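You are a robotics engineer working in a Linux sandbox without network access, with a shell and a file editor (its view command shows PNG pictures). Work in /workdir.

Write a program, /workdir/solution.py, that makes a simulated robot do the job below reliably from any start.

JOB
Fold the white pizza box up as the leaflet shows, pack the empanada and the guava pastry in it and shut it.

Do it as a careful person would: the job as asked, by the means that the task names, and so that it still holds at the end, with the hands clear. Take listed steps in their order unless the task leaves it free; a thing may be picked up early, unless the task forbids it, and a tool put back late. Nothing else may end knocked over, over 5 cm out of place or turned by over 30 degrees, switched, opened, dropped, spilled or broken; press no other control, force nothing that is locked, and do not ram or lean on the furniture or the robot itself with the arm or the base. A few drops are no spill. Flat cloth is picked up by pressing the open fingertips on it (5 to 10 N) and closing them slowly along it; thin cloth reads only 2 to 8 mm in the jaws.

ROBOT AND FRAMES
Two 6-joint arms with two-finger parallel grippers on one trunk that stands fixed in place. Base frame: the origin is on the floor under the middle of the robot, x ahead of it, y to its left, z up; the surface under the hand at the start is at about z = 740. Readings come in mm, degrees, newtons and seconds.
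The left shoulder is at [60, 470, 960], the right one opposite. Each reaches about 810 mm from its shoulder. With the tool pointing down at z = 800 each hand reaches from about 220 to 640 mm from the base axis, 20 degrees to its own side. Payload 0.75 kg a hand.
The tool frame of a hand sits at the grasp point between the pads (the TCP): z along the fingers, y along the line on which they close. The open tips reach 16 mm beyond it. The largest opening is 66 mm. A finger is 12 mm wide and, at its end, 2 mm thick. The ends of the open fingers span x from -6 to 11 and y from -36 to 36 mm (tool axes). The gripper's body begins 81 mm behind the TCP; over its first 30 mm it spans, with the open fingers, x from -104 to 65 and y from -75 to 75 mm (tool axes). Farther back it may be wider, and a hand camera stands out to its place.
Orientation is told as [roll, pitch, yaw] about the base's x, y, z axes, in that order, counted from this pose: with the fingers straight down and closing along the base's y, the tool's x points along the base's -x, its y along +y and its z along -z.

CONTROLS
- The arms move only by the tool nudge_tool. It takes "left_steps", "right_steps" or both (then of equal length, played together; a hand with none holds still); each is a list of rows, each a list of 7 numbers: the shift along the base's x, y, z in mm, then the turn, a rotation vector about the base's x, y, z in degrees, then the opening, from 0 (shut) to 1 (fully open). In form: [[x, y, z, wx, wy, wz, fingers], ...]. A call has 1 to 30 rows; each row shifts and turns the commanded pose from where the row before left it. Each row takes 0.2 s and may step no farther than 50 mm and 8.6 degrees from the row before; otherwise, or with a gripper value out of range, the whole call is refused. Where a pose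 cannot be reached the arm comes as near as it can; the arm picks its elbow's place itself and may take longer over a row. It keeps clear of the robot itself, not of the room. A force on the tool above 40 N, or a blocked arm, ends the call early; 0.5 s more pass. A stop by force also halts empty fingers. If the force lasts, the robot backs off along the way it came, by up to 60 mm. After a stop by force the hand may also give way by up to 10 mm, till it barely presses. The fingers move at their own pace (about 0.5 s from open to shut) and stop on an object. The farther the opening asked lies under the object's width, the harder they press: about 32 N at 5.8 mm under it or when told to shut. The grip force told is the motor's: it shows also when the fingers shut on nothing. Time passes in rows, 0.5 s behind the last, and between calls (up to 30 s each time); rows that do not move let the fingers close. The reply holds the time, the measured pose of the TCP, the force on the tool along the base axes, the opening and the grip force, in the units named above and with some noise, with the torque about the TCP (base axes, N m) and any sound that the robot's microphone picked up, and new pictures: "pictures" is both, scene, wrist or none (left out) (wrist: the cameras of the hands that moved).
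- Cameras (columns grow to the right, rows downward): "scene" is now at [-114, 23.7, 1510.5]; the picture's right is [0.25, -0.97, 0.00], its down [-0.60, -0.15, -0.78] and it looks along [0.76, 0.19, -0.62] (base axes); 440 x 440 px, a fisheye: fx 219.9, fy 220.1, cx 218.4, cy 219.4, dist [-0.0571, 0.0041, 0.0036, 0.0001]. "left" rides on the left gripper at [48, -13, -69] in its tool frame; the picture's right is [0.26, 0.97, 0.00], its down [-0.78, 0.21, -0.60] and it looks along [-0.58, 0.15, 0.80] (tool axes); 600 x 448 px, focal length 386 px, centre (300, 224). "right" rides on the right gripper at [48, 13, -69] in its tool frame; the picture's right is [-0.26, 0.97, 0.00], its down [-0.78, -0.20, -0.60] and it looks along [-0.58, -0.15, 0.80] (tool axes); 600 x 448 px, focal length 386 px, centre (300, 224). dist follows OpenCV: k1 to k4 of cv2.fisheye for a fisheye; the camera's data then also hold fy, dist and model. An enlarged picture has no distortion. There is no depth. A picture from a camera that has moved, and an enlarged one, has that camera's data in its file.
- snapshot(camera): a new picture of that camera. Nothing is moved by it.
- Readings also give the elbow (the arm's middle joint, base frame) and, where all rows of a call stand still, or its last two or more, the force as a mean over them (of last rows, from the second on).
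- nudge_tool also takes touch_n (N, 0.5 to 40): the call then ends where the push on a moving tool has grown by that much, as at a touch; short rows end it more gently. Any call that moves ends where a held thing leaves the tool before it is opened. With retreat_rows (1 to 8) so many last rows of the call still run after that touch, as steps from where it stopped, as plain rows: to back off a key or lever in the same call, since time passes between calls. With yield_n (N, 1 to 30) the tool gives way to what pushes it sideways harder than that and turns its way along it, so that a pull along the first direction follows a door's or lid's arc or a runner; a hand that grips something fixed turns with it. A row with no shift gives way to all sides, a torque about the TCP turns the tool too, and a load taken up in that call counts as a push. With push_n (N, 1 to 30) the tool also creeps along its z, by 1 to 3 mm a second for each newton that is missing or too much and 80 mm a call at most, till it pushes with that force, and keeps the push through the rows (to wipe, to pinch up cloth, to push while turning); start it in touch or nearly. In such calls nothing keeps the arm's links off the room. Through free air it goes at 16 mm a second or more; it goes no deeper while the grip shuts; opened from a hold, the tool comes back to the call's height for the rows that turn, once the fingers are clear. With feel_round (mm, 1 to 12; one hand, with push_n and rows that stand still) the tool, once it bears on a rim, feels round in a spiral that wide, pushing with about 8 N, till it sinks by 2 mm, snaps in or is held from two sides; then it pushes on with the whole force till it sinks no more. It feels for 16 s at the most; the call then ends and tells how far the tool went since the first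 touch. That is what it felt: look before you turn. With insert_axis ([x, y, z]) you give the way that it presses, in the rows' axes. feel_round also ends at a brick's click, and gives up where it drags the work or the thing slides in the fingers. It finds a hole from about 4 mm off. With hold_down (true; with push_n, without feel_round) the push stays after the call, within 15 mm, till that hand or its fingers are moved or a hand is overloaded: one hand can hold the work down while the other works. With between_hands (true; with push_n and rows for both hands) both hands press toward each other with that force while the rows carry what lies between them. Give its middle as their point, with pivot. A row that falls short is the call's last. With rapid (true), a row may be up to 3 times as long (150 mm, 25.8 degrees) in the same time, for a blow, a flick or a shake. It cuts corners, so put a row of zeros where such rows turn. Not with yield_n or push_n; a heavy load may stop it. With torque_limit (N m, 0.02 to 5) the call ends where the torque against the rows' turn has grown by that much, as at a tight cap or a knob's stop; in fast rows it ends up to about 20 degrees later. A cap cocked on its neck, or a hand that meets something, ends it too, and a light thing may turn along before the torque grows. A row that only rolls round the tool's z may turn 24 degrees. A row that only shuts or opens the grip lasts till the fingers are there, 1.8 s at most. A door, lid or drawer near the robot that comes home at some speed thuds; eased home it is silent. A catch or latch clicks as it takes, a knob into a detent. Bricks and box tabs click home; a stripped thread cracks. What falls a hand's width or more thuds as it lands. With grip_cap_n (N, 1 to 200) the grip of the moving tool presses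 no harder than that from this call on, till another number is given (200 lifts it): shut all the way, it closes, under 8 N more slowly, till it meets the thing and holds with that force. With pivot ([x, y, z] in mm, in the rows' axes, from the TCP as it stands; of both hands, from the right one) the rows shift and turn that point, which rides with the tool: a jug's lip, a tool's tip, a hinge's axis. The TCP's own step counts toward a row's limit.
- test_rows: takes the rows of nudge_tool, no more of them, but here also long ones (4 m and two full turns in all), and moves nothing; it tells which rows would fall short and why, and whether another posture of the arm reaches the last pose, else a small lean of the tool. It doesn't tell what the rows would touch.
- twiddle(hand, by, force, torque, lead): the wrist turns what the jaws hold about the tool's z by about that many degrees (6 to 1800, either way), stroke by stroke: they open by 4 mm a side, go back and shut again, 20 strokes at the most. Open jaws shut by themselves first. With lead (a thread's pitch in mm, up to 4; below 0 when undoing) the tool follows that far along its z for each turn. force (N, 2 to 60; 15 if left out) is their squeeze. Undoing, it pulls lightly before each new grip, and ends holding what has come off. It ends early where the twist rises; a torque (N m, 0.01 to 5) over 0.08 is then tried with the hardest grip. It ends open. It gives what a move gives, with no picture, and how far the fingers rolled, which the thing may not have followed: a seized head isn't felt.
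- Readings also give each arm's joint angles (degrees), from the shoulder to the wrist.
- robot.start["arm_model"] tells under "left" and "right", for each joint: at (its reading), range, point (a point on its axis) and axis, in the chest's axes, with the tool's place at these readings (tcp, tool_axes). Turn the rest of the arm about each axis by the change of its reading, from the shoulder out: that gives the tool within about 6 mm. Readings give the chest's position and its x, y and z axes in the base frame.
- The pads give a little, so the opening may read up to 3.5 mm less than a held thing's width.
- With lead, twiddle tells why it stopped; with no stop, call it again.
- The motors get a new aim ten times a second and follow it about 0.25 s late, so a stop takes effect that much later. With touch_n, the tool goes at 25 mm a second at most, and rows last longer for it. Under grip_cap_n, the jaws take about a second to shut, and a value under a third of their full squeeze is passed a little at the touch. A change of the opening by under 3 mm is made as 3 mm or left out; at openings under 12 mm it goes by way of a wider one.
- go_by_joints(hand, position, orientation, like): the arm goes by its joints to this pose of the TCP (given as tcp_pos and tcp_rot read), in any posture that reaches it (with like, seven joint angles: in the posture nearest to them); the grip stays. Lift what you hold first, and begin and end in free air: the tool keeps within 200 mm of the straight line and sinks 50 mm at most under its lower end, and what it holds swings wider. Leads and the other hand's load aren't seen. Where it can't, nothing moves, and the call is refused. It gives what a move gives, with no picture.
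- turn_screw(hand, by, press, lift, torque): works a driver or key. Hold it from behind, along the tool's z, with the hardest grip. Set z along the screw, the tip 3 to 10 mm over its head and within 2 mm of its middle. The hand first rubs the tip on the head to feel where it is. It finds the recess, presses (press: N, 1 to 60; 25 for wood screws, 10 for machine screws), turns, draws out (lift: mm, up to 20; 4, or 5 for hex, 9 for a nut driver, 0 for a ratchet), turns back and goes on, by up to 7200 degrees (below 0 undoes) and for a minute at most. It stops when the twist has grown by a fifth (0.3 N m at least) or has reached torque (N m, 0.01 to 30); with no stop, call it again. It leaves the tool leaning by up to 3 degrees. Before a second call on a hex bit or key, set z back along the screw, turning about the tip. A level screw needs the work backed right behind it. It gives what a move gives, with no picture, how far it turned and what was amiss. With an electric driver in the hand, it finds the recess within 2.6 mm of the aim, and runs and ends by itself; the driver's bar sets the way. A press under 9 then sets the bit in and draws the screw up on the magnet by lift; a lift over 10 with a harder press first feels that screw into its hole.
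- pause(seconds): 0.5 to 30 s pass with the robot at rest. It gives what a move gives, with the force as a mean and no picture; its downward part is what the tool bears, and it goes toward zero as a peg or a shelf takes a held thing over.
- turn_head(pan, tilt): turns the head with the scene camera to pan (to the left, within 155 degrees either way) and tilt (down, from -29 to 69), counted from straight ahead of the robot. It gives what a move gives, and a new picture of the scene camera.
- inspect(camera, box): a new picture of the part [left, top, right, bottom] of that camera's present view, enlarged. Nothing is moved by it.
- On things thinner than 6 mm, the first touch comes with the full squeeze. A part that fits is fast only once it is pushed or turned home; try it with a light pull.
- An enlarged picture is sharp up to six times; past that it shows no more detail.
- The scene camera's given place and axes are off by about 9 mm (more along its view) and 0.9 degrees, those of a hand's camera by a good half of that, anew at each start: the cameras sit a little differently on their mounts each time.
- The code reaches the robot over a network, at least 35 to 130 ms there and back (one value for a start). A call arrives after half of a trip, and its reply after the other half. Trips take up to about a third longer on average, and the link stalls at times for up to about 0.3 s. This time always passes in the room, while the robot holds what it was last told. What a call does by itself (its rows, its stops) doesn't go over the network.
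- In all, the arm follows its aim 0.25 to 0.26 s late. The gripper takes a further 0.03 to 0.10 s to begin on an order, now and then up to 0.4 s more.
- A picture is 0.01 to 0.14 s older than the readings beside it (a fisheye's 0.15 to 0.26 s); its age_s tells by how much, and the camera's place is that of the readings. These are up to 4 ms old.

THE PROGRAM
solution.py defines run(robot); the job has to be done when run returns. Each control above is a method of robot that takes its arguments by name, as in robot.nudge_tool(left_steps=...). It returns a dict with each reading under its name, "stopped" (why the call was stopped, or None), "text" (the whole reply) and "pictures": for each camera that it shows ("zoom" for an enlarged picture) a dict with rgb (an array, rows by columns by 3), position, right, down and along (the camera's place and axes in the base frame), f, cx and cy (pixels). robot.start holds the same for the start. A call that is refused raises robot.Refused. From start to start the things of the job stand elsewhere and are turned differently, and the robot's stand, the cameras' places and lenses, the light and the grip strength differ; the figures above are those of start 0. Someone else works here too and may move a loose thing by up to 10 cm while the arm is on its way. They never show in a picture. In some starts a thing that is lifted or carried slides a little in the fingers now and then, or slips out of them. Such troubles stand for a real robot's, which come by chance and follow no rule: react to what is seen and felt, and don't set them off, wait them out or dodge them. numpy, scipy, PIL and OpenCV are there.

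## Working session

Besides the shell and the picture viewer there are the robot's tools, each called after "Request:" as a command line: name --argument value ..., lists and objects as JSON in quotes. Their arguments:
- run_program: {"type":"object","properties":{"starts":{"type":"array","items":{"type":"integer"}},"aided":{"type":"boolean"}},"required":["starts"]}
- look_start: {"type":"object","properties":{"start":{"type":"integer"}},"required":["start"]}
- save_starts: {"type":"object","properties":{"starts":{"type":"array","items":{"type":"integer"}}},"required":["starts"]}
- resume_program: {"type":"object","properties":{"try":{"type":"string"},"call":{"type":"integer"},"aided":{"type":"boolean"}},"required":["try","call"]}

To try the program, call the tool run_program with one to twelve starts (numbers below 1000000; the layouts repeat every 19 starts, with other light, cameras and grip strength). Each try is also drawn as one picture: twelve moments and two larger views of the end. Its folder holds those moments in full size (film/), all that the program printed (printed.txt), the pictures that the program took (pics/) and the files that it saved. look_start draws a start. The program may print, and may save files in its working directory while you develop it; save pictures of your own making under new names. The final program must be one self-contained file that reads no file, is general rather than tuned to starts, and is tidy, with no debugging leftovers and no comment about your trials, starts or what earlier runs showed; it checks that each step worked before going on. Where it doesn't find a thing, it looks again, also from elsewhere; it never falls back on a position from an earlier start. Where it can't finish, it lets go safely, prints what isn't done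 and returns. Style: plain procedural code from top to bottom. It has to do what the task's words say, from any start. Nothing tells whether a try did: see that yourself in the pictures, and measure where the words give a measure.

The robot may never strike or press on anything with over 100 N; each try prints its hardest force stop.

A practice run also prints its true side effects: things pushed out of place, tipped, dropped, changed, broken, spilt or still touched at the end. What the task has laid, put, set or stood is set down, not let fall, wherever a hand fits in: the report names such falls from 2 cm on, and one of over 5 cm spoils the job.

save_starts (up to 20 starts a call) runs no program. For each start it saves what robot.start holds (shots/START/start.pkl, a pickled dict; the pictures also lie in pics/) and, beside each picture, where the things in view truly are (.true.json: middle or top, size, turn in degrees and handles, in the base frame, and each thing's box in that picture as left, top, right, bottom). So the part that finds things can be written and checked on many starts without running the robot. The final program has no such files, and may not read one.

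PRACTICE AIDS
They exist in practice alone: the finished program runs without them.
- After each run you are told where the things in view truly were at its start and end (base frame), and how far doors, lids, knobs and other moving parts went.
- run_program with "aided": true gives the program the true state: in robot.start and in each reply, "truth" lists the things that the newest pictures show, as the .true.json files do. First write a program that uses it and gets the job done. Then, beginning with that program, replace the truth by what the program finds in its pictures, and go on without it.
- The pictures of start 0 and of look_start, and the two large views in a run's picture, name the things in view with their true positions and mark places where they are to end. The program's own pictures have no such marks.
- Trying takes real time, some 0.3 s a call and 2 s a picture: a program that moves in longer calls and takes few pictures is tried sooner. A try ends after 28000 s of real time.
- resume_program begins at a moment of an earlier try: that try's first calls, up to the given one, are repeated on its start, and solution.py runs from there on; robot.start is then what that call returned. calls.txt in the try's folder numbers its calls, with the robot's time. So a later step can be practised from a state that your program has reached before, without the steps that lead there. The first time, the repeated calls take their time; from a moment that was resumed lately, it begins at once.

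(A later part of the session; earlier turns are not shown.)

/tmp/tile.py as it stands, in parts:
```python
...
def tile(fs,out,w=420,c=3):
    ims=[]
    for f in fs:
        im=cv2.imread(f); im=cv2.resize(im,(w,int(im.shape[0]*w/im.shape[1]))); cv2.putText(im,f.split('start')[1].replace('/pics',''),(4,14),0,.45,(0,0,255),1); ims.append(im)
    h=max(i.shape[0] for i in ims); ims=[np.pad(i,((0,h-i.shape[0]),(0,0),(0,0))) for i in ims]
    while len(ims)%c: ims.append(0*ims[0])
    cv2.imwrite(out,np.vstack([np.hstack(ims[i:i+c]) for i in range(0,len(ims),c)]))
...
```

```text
truly, at the start (base frame, mm): white pizza box middle [499.0, 170.0, 741.0], turned -13.0 degrees; empanada middle [415.0, -122.0, 755.0], turned -108.0 degrees; white pizza box inside top [500.0, 172.0, 743.0], turned -13.0 degrees; guava pastry middle [506.0, -162.0, 755.0], turned -118.0 degrees; white pizza box left side middle [397.0, 194.0, 741.0], turned to 0.0 degrees (shut 90.0, open 0.0); white pizza box left back ear middle [422.0, 301.0, 741.0], turned to 0.0 degrees (shut 90.0, open 0.0); white pizza box left front ear middle [371.0, 85.0, 741.0], turned to -0.0 degrees (shut 90.0, open 0.0); small baking sheet middle [460.0, -142.0, 744.0], turned -114.0 degrees; white pizza box inner wall middle [461.0, 9.0, 741.0], turned to 0.0 degrees (shut 90.0, open 0.0); white pizza box wall top middle [468.0, 35.0, 741.0], turned to -0.0 degrees (shut 90.0, open 0.0); white pizza box back wall middle [525.0, 278.0, 741.0], turned to -0.0 degrees (shut 90.0, open 0.0); white pizza box front wall middle [474.0, 62.0, 741.0], turned to -0.0 degrees (shut 90.0, open 0.0); white pizza box left lid wing middle [457.0, 405.0, 741.0], turned to 0.0 degrees (shut 90.0, open 0.0); white pizza box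 right side middle [602.0, 146.0, 741.0], turned to 0.0 degrees (shut 90.0, open 0.0); white pizza box right front ear middle [576.0, 36.0, 741.0], turned to -0.0 degrees (shut 90.0, open 0.0); white pizza box lid middle [549.0, 380.0, 741.0], turned to 0.0 degrees (shut 90.0, open 0.0)
truly, at the end (base frame, mm): white pizza box middle [328.0, 79.0, 741.0], turned 0.0 degrees; empanada middle [296.0, 72.0, 754.0], turned -90.0 degrees; white pizza box inside top [328.0, 81.0, 743.0], turned 0.0 degrees; guava pastry middle [359.0, 71.0, 754.0], turned -91.0 degrees; white pizza box back wall middle [328.0, 167.0, 766.0], turned to 87.3 degrees (shut 90.0, open 0.0); white pizza box right back ear middle [383.0, 162.0, 766.0], turned to 89.4 degrees (shut 90.0, open 0.0); white pizza box left back ear middle [273.0, 162.0, 766.0], turned to 89.4 degrees (shut 90.0, open 0.0); small baking sheet middle [461.0, -151.0, 744.0], turned -110.0 degrees; white pizza box lid middle [328.0, 86.0, 790.0], turned to 92.3 degrees (shut 90.0, open 0.0); white pizza box right lid wing middle [406.0, 83.0, 771.0], turned to 87.7 degrees (shut 90.0, open 0.0); white pizza box left lid wing middle [251.0, 83.0, 771.0], turned to 89.9 degrees (shut 90.0, open 0.0); white pizza box right side middle [410.0, 79.0, 766.0], turned to 89.5 degrees (shut 90.0, open 0.0); white pizza box left side middle [246.0, 79.0, 766.0], turned to 89.5 degrees (shut 90.0, open 0.0); white pizza box wall top middle [328.0, -5.0, 790.0], turned to 81.0 degrees (shut 90.0, open 0.0); white pizza box front wall middle [328.0, -8.0, 766.0], turned to 89.5 degrees (shut 90.0, open 0.0); white pizza box inner wall middle [328.0, -1.0, 767.0], turned to 98.1 degrees (shut 90.0, open 0.0)
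truly, parts that move: white pizza box left side turns from 90 (shut) to 0 (open) degrees: 0 at the start, -1.1 to 152.4 on the way, 89.5 at the end; white pizza box left back ear turns from 90 (shut) to 0 (open) degrees: 0 at the start, -50.5 to 151.5 on the way, 89.4 at the end; white pizza box left front ear turns from 90 (shut) to 0 (open) degrees: -0 at the start, -50.5 to 145.3 on the way, 89.7 at the end; white pizza box inner wall turns from 90 (shut) to 0 (open) degrees: 0 at the start, 0 to 108.7 on the way, 98.1 at the end; white pizza box wall top turns from 90 (shut) to 0 (open) degrees: -0 at the start, -0.2 to 97.8 on the way, 81 at the end; white pizza box back wall turns from 90 (shut) to 0 (open) degrees: -0 at the start, -0.2 to 90.7 on the way, 87.3 at the end; white pizza box front wall turns from 90 (shut) to 0 (open) degrees: -0 at the start, -0.4 to 90.6 on the way, 89.5 at the end; white pizza box left lid wing turns from 90 (shut) to 0 (open) degrees: 0 at the start, 0 to 152.2 on the way, 89.9 at the end
The box is folded, packed and shut.

start 205: the program ran to its end; ended at 637 s after 297 calls; force stops 0; side effects: none; picture: runs/121_start205/film.png
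truly, at the start (base frame, mm): white pizza box middle [330.0, 35.0, 741.0], turned 24.0 degrees; empanada middle [485.0, -207.0, 755.0], turned -171.0 degrees; white pizza box inside top [330.0, 37.0, 743.0], turned 24.0 degrees; guava pastry middle [491.0, -307.0, 755.0], turned 179.0 degrees; white pizza box inner wall middle [396.0, -116.0, 741.0], turned to -0.0 degrees (shut 90.0, open 0.0); white pizza box wall top middle [385.0, -91.0, 741.0], turned to -0.0 degrees (shut 90.0, open 0.0); white pizza box left side middle [233.0, -7.0, 741.0], turned to 0.0 degrees (shut 90.0, open 0.0); white pizza box left front ear middle [278.0, -110.0, 741.0], turned to -0.0 degrees (shut 90.0, open 0.0); small baking sheet middle [488.0, -257.0, 744.0], turned -177.0 degrees; white pizza box back wall middle [286.0, 137.0, 741.0], turned to -0.0 degrees (shut 90.0, open 0.0); white pizza box front wall middle [375.0, -66.0, 741.0], turned to -0.0 degrees (shut 90.0, open 0.0); white pizza box right side middle [427.0, 78.0, 741.0], turned to -0.0 degrees (shut 90.0, open 0.0); white pizza box right back ear middle [383.0, 179.0, 741.0], turned to 0.0 degrees (shut 90.0, open 0.0); white pizza box right front ear middle [472.0, -26.0, 741.0], turned to -0.0 degrees (shut 90.0, open 0.0); white pizza box lid middle [244.0, 234.0, 741.0], turned to -0.0 degrees (shut 90.0, open 0.0); white pizza box right lid wing middle [330.0, 275.0, 741.0], turned to 0.0 degrees (shut 90.0, open 0.0)
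truly, at the end (base frame, mm): white pizza box middle [324.0, 68.0, 741.0], turned -3.0 degrees; empanada middle [293.0, 66.0, 754.0], turned -93.0 degrees; white pizza box inside top [324.0, 70.0, 743.0], turned -3.0 degrees; small baking sheet middle [489.0, -256.0, 744.0], turned -177.0 degrees; white pizza box back wall middle [328.0, 156.0, 766.0], turned to 87.4 degrees (shut 90.0, open 0.0); white pizza box left back ear middle [273.0, 154.0, 766.0], turned to 89.4 degrees (shut 90.0, open 0.0); white pizza box right back ear middle [382.0, 149.0, 766.0], turned to 89.5 degrees (shut 90.0, open 0.0); white pizza box lid middle [324.0, 75.0, 789.0], turned to 93.2 degrees (shut 90.0, open 0.0); sauce lid middle [480.0, 652.0, 754.0], turned -90.0 degrees; white pizza box left lid wing middle [246.0, 76.0, 770.0], turned to 88.9 degrees (shut 90.0, open 0.0); white pizza box right lid wing middle [401.0, 69.0, 770.0], turned to 88.5 degrees (shut 90.0, open 0.0); white pizza box left side middle [242.0, 72.0, 766.0], turned to 89.6 degrees (shut 90.0, open 0.0); white pizza box right side middle [405.0, 64.0, 766.0], turned to 89.6 degrees (shut 90.0, open 0.0); white pizza box wall top middle [320.0, -15.0, 790.0], turned to 87.0 degrees (shut 90.0, open 0.0); white pizza box front wall middle [319.0, -19.0, 766.0], turned to 89.4 degrees (shut 90.0, open 0.0); carrier lid middle [305.0, 710.0, 748.0], turned -90.0 degrees
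truly, parts that move: white pizza box inner wall turns from 90 (shut) to 0 (open) degrees: -0 at the start, -0 to 106.9 on the way, 92.2 at the end; white pizza box wall top turns from 90 (shut) to 0 (open) degrees: -0 at the start, -0 to 98.3 on the way, 87 at the end; white pizza box left side turns from 90 (shut) to 0 (open) degrees: 0 at the start, 0 to 146.9 on the way, 89.6 at the end; white pizza box left front ear turns from 90 (shut) to 0 (open) degrees: -0 at the start, -28.3 to 145.8 on the way, 89.6 at the end; white pizza box back wall turns from 90 (shut) to 0 (open) degrees: -0 at the start, -0.4 to 90.6 on the way, 87.4 at the end; white pizza box front wall turns from 90 (shut) to 0 (open) degrees: -0 at the start, -0.2 to 90.5 on the way, 89.4 at the end; white pizza box right side turns from 90 (shut) to 0 (open) degrees: -0 at the start, -0 to 142.8 on the way, 89.6 at the end; white pizza box right back ear turns from 90 (shut) to 0 (open) degrees: 0 at the start, -18.6 to 155.2 on the way, 89.5 at the end
The box is folded, packed and shut.

start 206: the program ran to its end; ended at 669 s after 315 calls; force stops 1, the hardest at 40 N; side effects: none; picture: runs/121_start206/film.png
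truly, at the start (base frame, mm): white pizza box middle [435.0, 168.0, 741.0], turned -38.0 degrees; empanada middle [387.0, -218.0, 755.0], turned 7.0 degrees; white pizza box inside top [436.0, 170.0, 743.0], turned -38.0 degrees; guava pastry middle [385.0, -118.0, 755.0], turned -3.0 degrees; small baking sheet middle [386.0, -168.0, 744.0], turned 1.0 degrees; white pizza box inner wall middle [333.0, 38.0, 741.0], turned to 0.0 degrees (shut 90.0, open 0.0); white pizza box right front ear middle [449.0, 15.0, 741.0], turned to -0.0 degrees (shut 90.0, open 0.0); white pizza box wall top middle [350.0, 60.0, 741.0], turned to -0.0 degrees (shut 90.0, open 0.0); white pizza box left side middle [352.0, 233.0, 741.0], turned to 0.0 degrees (shut 90.0, open 0.0); white pizza box front wall middle [367.0, 81.0, 741.0], turned to -0.0 degrees (shut 90.0, open 0.0); white pizza box left front ear middle [283.0, 145.0, 741.0], turned to -0.0 degrees (shut 90.0, open 0.0); white pizza box left back ear middle [421.0, 320.0, 741.0], turned to 0.0 degrees (shut 90.0, open 0.0); white pizza box back wall middle [504.0, 255.0, 741.0], turned to -0.0 degrees (shut 90.0, open 0.0); white pizza box right side middle [518.0, 103.0, 741.0], turned to 0.0 degrees (shut 90.0, open 0.0); white pizza box right back ear middle [586.0, 190.0, 741.0], turned to 0.0 degrees (shut 90.0, open 0.0); white pizza box left lid wing middle [496.0, 400.0, 741.0], turned to 0.0 degrees (shut 90.0, open 0.0)
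truly, at the end (base frame, mm): white pizza box middle [344.0, 67.0, 741.0], turned -2.0 degrees; white pizza box inside top [344.0, 69.0, 743.0], turned -2.0 degrees; guava pastry middle [312.0, 65.0, 754.0], turned 89.0 degrees; small baking sheet middle [387.0, -165.0, 744.0], turned 2.0 degrees; white pizza box back wall middle [347.0, 155.0, 766.0], turned to 87.5 degrees (shut 90.0, open 0.0); white pizza box left back ear middle [292.0, 152.0, 766.0], turned to 89.4 degrees (shut 90.0, open 0.0); white pizza box right back ear middle [401.0, 149.0, 766.0], turned to 90.4 degrees (shut 90.0, open 0.0); white pizza box lid middle [344.0, 74.0, 788.0], turned to 93.4 degrees (shut 90.0, open 0.0); white pizza box left lid wing middle [267.0, 74.0, 770.0], turned to 87.8 degrees (shut 90.0, open 0.0); white pizza box right lid wing middle [422.0, 69.0, 770.0], turned to 89.2 degrees (shut 90.0, open 0.0); white pizza box left side middle [263.0, 70.0, 766.0], turned to 89.6 degrees (shut 90.0, open 0.0); white pizza box right side middle [426.0, 65.0, 766.0], turned to 89.6 degrees (shut 90.0, open 0.0); white pizza box wall top middle [342.0, -16.0, 790.0], turned to 80.3 degrees (shut 90.0, open 0.0); white pizza box front wall middle [342.0, -19.0, 766.0], turned to 89.5 degrees (shut 90.0, open 0.0); white pizza box inner wall middle [342.0, -12.0, 767.0], turned to 98.7 degrees (shut 90.0, open 0.0); white pizza box right front ear middle [394.0, -17.0, 766.0], turned to 89.6 degrees (shut 90.0, open 0.0)
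truly, parts that move: white pizza box inner wall turns from 90 (shut) to 0 (open) degrees: 0 at the start, 0 to 110.5 on the way, 98.7 at the end; white pizza box right front ear turns from 90 (shut) to 0 (open) degrees: -0 at the start, -8.3 to 141.6 on the way, 89.6 at the end; white pizza box wall top turns from 90 (shut) to 0 (open) degrees: -0 at the start, -0 to 97.3 on the way, 80.3 at the end; white pizza box left side turns from 90 (shut) to 0 (open) degrees: 0 at the start, 0 to 145.7 on the way, 89.6 at the end; white pizza box front wall turns from 90 (shut) to 0 (open) degrees: -0 at the start, -0.2 to 90.4 on the way, 89.5 at the end; white pizza box left front ear turns from 90 (shut) to 0 (open) degrees: -0 at the start, -26.7 to 141.2 on the way, 89.7 at the end; white pizza box left back ear turns from 90 (shut) to 0 (open) degrees: 0 at the start, -26.6 to 149.9 on the way, 89.4 at the end; white pizza box back wall turns from 90 (shut) to 0 (open) degrees: -0 at the start, -0.5 to 90.5 on the way, 87.5 at the end
Could not yet roll the front wall in: stopped in row 2 (right hand): the force on the tool passed its limit at 40 N (the readings are from after the stop); the commanded pose is now the measured one
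The box is folded, packed and shut.

start 207: the program ran to its end; ended at 684 s after 310 calls; force stops 0; side effects: none; picture: runs/121_start207/film.png
truly, at the start (base frame, mm): white pizza box middle [393.0, 128.0, 741.0], turned -15.0 degrees; empanada middle [453.0, -205.0, 755.0], turned 84.0 degrees; white pizza box inside top [393.0, 129.0, 743.0], turned -15.0 degrees; guava pastry middle [356.0, -184.0, 755.0], turned 74.0 degrees; white pizza box front wall middle [365.0, 20.0, 741.0], turned to -0.0 degrees (shut 90.0, open 0.0); white pizza box left side middle [290.0, 154.0, 741.0], turned to 0.0 degrees (shut 90.0, open 0.0); white pizza box left front ear middle [262.0, 45.0, 741.0], turned to -0.0 degrees (shut 90.0, open 0.0); white pizza box wall top middle [358.0, -6.0, 741.0], turned to -0.0 degrees (shut 90.0, open 0.0); white pizza box inner wall middle [351.0, -32.0, 741.0], turned to 0.0 degrees (shut 90.0, open 0.0); white pizza box right side middle [495.0, 101.0, 741.0], turned to 0.0 degrees (shut 90.0, open 0.0); white pizza box right front ear middle [466.0, -8.0, 741.0], turned to -0.0 degrees (shut 90.0, open 0.0); small baking sheet middle [404.0, -194.0, 744.0], turned 78.0 degrees; white pizza box back wall middle [421.0, 235.0, 741.0], turned to -0.0 degrees (shut 90.0, open 0.0); white pizza box left back ear middle [318.0, 261.0, 741.0], turned to 0.0 degrees (shut 90.0, open 0.0); white pizza box right back ear middle [522.0, 208.0, 741.0], turned to 0.0 degrees (shut 90.0, open 0.0); white pizza box lid middle [447.0, 337.0, 741.0], turned to 0.0 degrees (shut 90.0, open 0.0)
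truly, at the end (base frame, mm): white pizza box middle [334.0, 68.0, 741.0], turned 3.0 degrees; empanada middle [364.0, 72.0, 754.0], turned 91.0 degrees; white pizza box inside top [334.0, 70.0, 743.0], turned 3.0 degrees; small baking sheet middle [406.0, -194.0, 744.0], turned 78.0 degrees; white pizza box back wall middle [330.0, 155.0, 766.0], turned to 87.4 degrees (shut 90.0, open 0.0); white pizza box right back ear middle [385.0, 154.0, 766.0], turned to 89.4 degrees (shut 90.0, open 0.0); white pizza box left back ear middle [275.0, 148.0, 766.0], turned to 89.4 degrees (shut 90.0, open 0.0); white pizza box lid middle [334.0, 75.0, 788.0], turned to 93.6 degrees (shut 90.0, open 0.0); white pizza box right lid wing middle [412.0, 76.0, 769.0], turned to 87.8 degrees (shut 90.0, open 0.0); white pizza box right side middle [416.0, 72.0, 766.0], turned to 89.6 degrees (shut 90.0, open 0.0); white pizza box left lid wing middle [257.0, 68.0, 769.0], turned to 88.4 degrees (shut 90.0, open 0.0); white pizza box left side middle [253.0, 64.0, 766.0], turned to 89.6 degrees (shut 90.0, open 0.0); sauce lid middle [380.0, 702.0, 754.0], turned -90.0 degrees; white pizza box wall top middle [339.0, -16.0, 790.0], turned to 89.5 degrees (shut 90.0, open 0.0); white pizza box front wall middle [339.0, -19.0, 766.0], turned to 89.4 degrees (shut 90.0, open 0.0); white pizza box left front ear middle [286.0, -18.0, 766.0], turned to 89.6 degrees (shut 90.0, open 0.0)
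truly, parts that move: white pizza box front wall turns from 90 (shut) to 0 (open) degrees: -0 at the start, -0.2 to 90.6 on the way, 89.4 at the end; white pizza box left side turns from 90 (shut) to 0 (open) degrees: 0 at the start, 0 to 146.8 on the way, 89.6 at the end; white pizza box left front ear turns from 90 (shut) to 0 (open) degrees: -0 at the start, -28.1 to 139.3 on the way, 89.6 at the end; white pizza box wall top turns from 90 (shut) to 0 (open) degrees: -0 at the start, -0 to 97.4 on the way, 89.5 at the end; white pizza box inner wall turns from 90 (shut) to 0 (open) degrees: 0 at the start, 0 to 108.4 on the way, 89.6 at the end; white pizza box right side turns from 90 (shut) to 0 (open) degrees: 0 at the start, 0 to 139.3 on the way, 89.6 at the end; white pizza box right front ear turns from 90 (shut) to 0 (open) degrees: -0 at the start, -9.9 to 142.9 on the way, 89.6 at the end; white pizza box back wall turns from 90 (shut) to 0 (open) degrees: -0 at the start, -0.3 to 91.1 on the way, 87.4 at the end
Could not yet fold the near front ear.
The box is folded, packed and shut.
```

View /workdir/runs/121_start200/film.png

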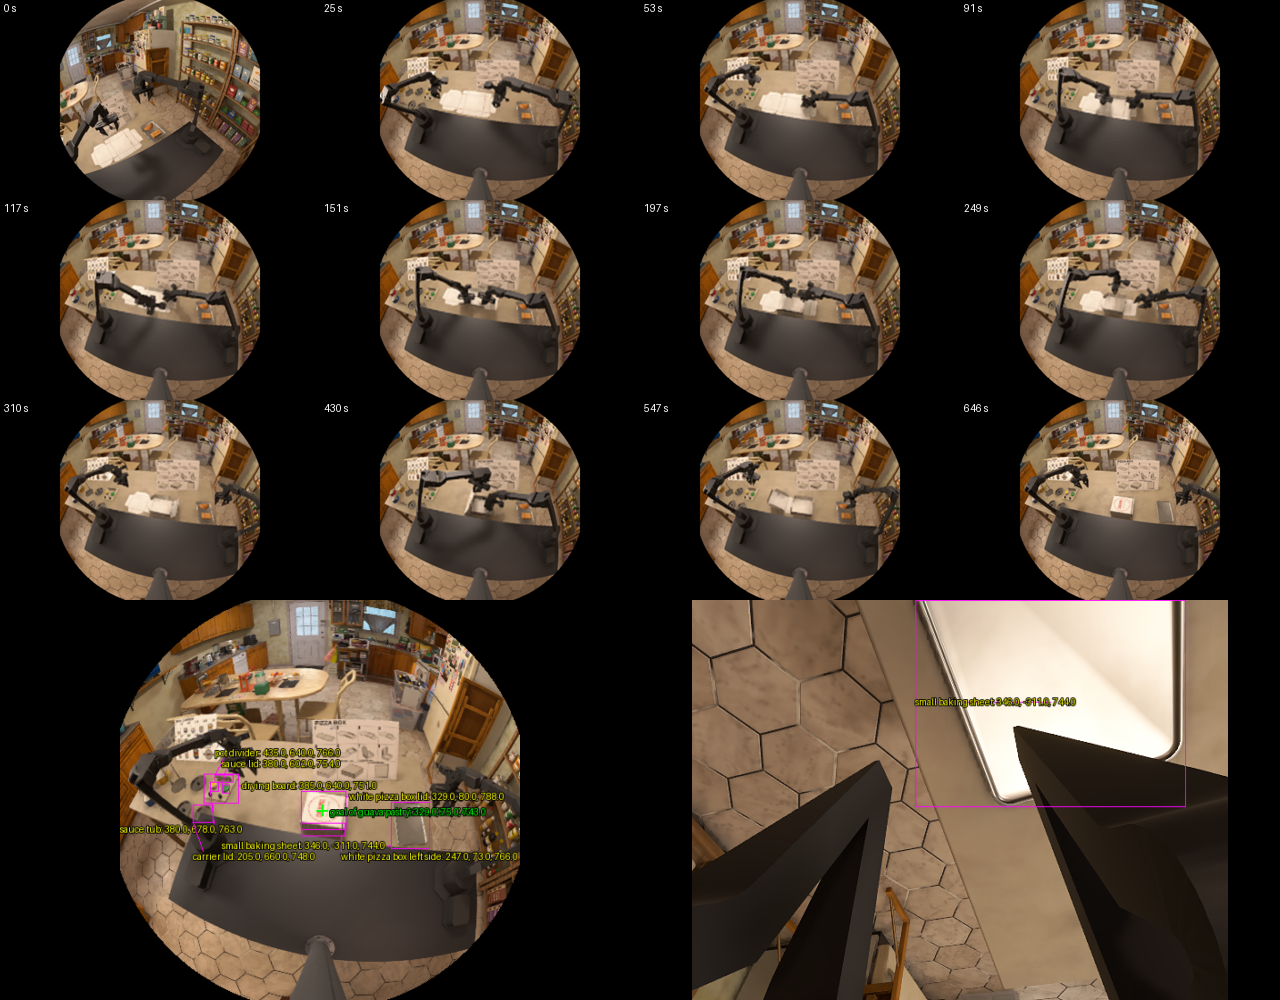

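```bash
cd /workdir/runs; ls 121_start200 121_start200/film; ls 121_start200/pics | tail -30; tail -60 121_start200/calls.txt | cut -c1-140; cat /tmp/tile.py
```

```text
121_start200:
calls.txt
film
film.png
pics
printed.txt
solution.py

121_start200/film:
00_0s.png
01_25s.png
02_53s.png
03_91s.png
04_117s.png
05_151s.png
06_197s.png
07_249s.png
08_310s.png
09_430s.png
10_547s.png
11_646s.png
279_right.json
279_right.png
281_right.json
281_right.png
289_zoom.json
289_zoom.png
295_zoom.json
295_zoom.png
296_zoom.json
296_zoom.png
297_zoom.json
297_zoom.png
298_right.json
298_right.png
301_right.json
301_right.png
308_zoom.json
308_zoom.png
314_zoom.json
314_zoom.png
315_zoom.json
315_zoom.png
319_zoom.json
319_zoom.png
325_zoom.json
325_zoom.png
336_zoom.json
336_zoom.png
337_zoom.json
337_zoom.png
232 534.3 s nudge_tool
233 536.0 s nudge_tool
234 539.4 s nudge_tool
235 539.5 s inspect
236 540.3 s inspect
237 544.2 s nudge_tool
238 546.0 s nudge_tool
239 547.3 s nudge_tool
240 548.7 s nudge_tool
241 550.0 s nudge_tool
242 551.0 s nudge_tool
243 552.0 s nudge_tool
244 554.6 s nudge_tool
245 556.6 s nudge_tool
246 556.8 s inspect
247 561.5 s nudge_tool
248 564.2 s nudge_tool
249 565.4 s nudge_tool
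250 567.0 s nudge_tool
251 570.4 s nudge_tool
252 570.5 s inspect
253 571.1 s inspect
254 571.2 s inspect
255 574.8 s nudge_tool
256 576.4 s nudge_tool
257 577.7 s nudge_tool
258 579.1 s nudge_tool
259 580.3 s nudge_tool
260 581.3 s nudge_tool
261 582.4 s nudge_tool
262 585.1 s nudge_tool
263 587.1 s nudge_tool
264 587.2 s inspect
265 591.8 s nudge_tool
266 594.4 s nudge_tool
267 595.6 s nudge_tool
268 597.3 s nudge_tool
269 600.6 s nudge_tool
270 600.7 s inspect
271 601.4 s inspect
272 605.3 s nudge_tool
273 607.9 s nudge_tool
274 608.0 s inspect
275 615.1 s nudge_tool
276 617.0 s nudge_tool
277 618.0 s nudge_tool
278 619.2 s nudge_tool
279 621.2 s nudge_tool
280 621.4 s inspect
281 623.6 s nudge_tool
282 625.6 s nudge_tool
283 628.1 s nudge_tool
284 629.9 s nudge_tool
285 631.5 s nudge_tool
286 637.1 s pause
287 638.6 s nudge_tool
288 641.6 s nudge_tool
289 645.2 s pause
290 645.3 s inspect
291 645.5 s inspect
import cv2,numpy as np,glob,sys
def tile(fs,out,w=420,c=3):
    ims=[]
    for f in fs:
        im=cv2.imread(f); im=cv2.resize(im,(w,int(im.shape[0]*w/im.shape[1]))); cv2.putText(im,f.split('start')[1].replace('/pics',''),(4,14),0,.45,(0,0,255),1); ims.append(im)
    h=max(i.shape[0] for i in ims); ims=[np.pad(i,((0,h-i.shape[0]),(0,0),(0,0))) for i in ims]
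    while len(ims)%c: ims.append(0*ims[0])
    cv2.imwrite(out,np.vstack([np.hstack(ims[i:i+c]) for i in range(0,len(ims),c)]))
if __name__=='__main__': tile([glob.glob(f'/workdir/runs/{sys.argv[1]}/pics/{n}*.png')[0] for n in sys.argv[2:]],'/tmp/a.png')
```

```bash
cd /workdir/runs; cat > /tmp/t2.py <<'E'
import glob,sys
sys.path.insert(0,'/tmp')
from tile import tile
A=[];B=[]
for s in range(196,208):
    fs=sorted(glob.glob(f'/workdir/runs/121_start{s}/pics/*.png'))
    last_right=max(i for i,f in enumerate(fs) if f.endswith('_right.png'))
    zs=[f for f in fs if f.endswith('zoom.png')]
    after=[f for f in fs[last_right:] if f.endswith('zoom.png')]
    A.append(after[0]); B.append(zs[-1])
tile(A,'/tmp/a.png',w=340,c=4); tile(B,'/tmp/b.png',w=340,c=4)
E
python3 /tmp/t2.py; cat 121_start{206,207,201}/printed.txt
```

```text
Could not yet roll the front wall in: stopped in row 2 (right hand): the force on the tool passed its limit at 40 N (the readings are from after the stop); the commanded pose is now the measured one
The box is folded, packed and shut.
Could not yet fold the near front ear.
The box is folded, packed and shut.
The box is folded, packed and shut.
```

View /tmp/a.png

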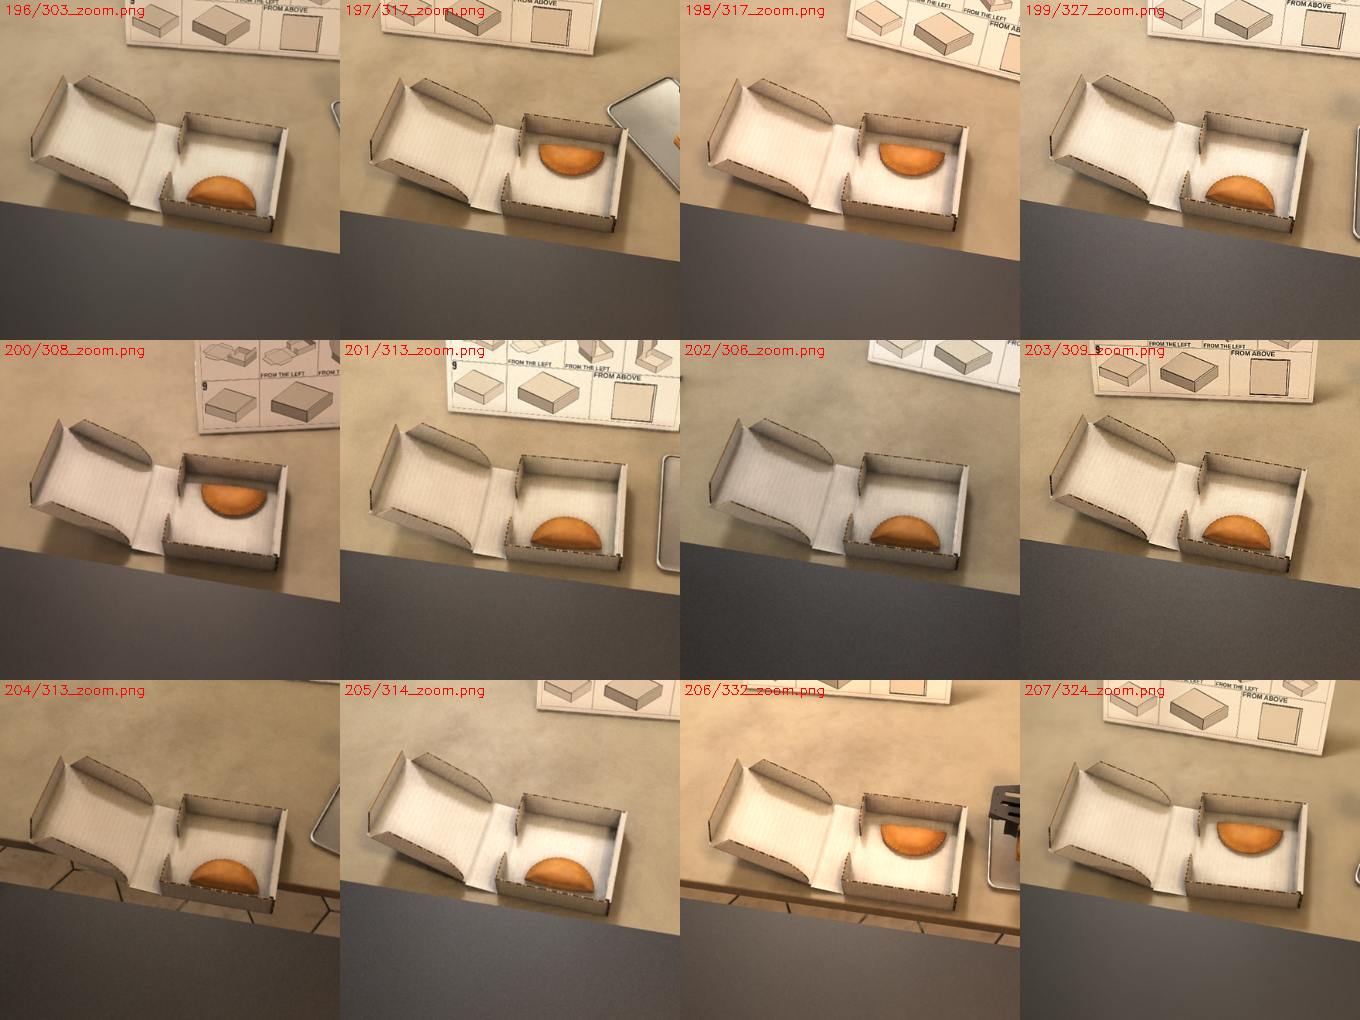

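View /tmp/b.png

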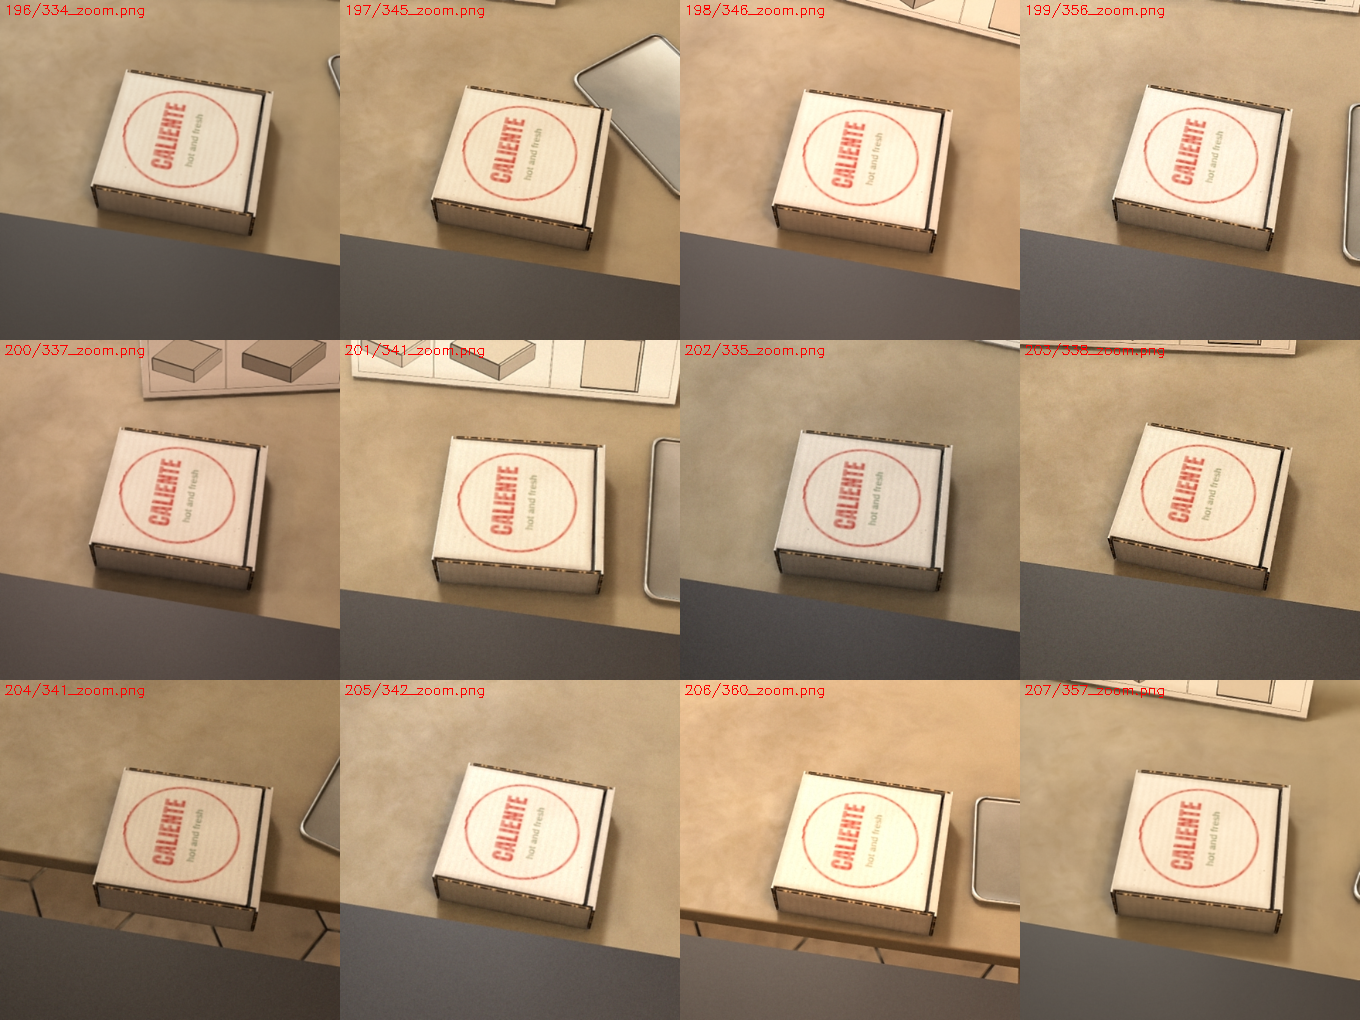

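```bash
cd /workdir/runs; cat > /tmp/t3.py <<'E'
import glob,sys
sys.path.insert(0,'/tmp')
from tile import tile
A=[]
for s in range(196,208):
    fs=sorted(glob.glob(f'/workdir/runs/121_start{s}/pics/*.png'))
    last_right=max(i for i,f in enumerate(fs) if f.endswith('_right.png'))
    after=[f for f in fs[last_right:] if f.endswith('zoom.png')]
    A.append(after[1])
tile(A,'/tmp/a.png',w=340,c=4)
E
python3 /tmp/t3.py; cmp /workdir/solution.py 121_start200/solution.py && echo same; grep -n "open(\|pickle\|truth\|imwrite\|#" /workdir/solution.py | head -20; grep -n "^import\|^from" /workdir/solution.py
```

```text
same
16:# What the program has learnt so far: the arms, the cameras, the place of the box and its folds.
24:# ---- Geometry and the arms -----------------------------------------------------------------------------------------
128:# ---- Moving --------------------------------------------------------------------------------------------------------
130:# A pose of the TCP, the opening, the force to press with, and the point of the tool that goes straight there.
308:# ---- Goals on the box ----------------------------------------------------------------------------------------------
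365:# ---- The blank and how it folds ------------------------------------------------------------------------------------
380:# For each panel: what it hangs on, a point of that crease, the way from the crease to its edge, and its corners.
427:# ---- Cameras -------------------------------------------------------------------------------------------------------
429:# The top of the robot's stand, which hides the near part of the table from its head.
432:# The pan and tilt of the head for looking over the table, the best first.
514:# ---- Finding the flat blank ----------------------------------------------------------------------------------------
612:# ---- Calibration: the arms and the cameras are set right by looking at the flat blank ------------------------------
723:# ---- Finding the food ----------------------------------------------------------------------------------------------
808:# ---- Following the box through its folds ---------------------------------------------------------------------------
812:# The folds that are looked for together; the first five groups are locked once the front wall is rolled in.
817:# The contrast at which an edge counts half, and the scores from which a fit is beyond doubt or will do.
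999:# ---- Holding and sliding the box -----------------------------------------------------------------------------------
1147:# ---- Side walls and ears -------------------------------------------------------------------------------------------
1276:# ---- The front wall, which rolls over the ears ---------------------------------------------------------------------
1458:# ---- Back wall, lid, wings and flap --------------------------------------------------------------------------------
6:import re
7:from collections import namedtuple
8:from types import SimpleNamespace
10:import cv2
11:import numpy as np
12:from scipy.ndimage import map_coordinates
13:from scipy.optimize import least_squares
14:from scipy.spatial.transform import Rotation
```

View /tmp/a.png

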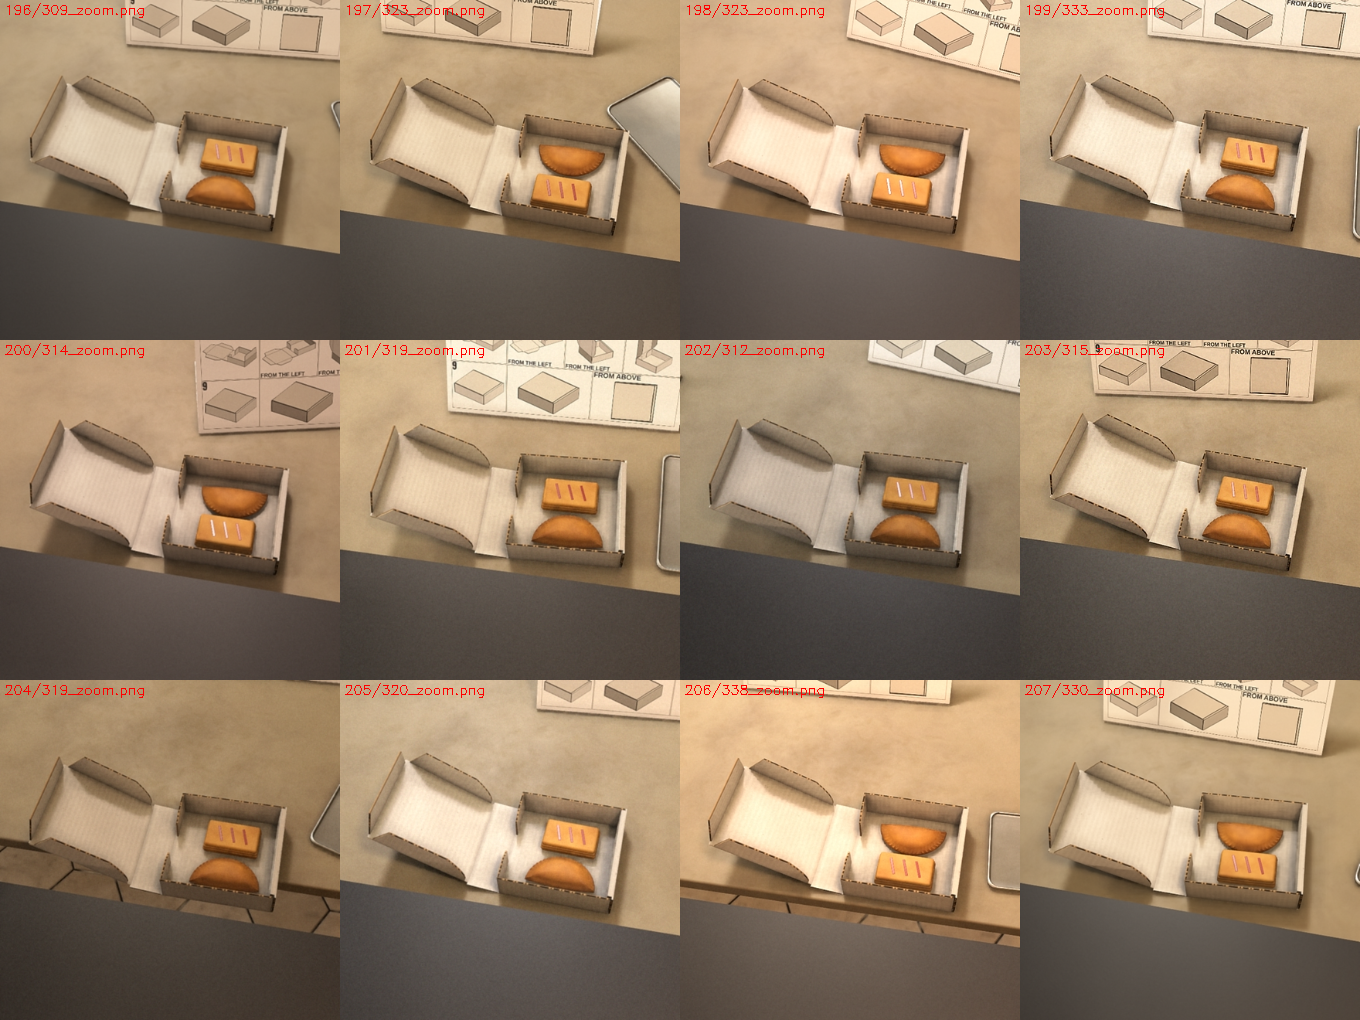

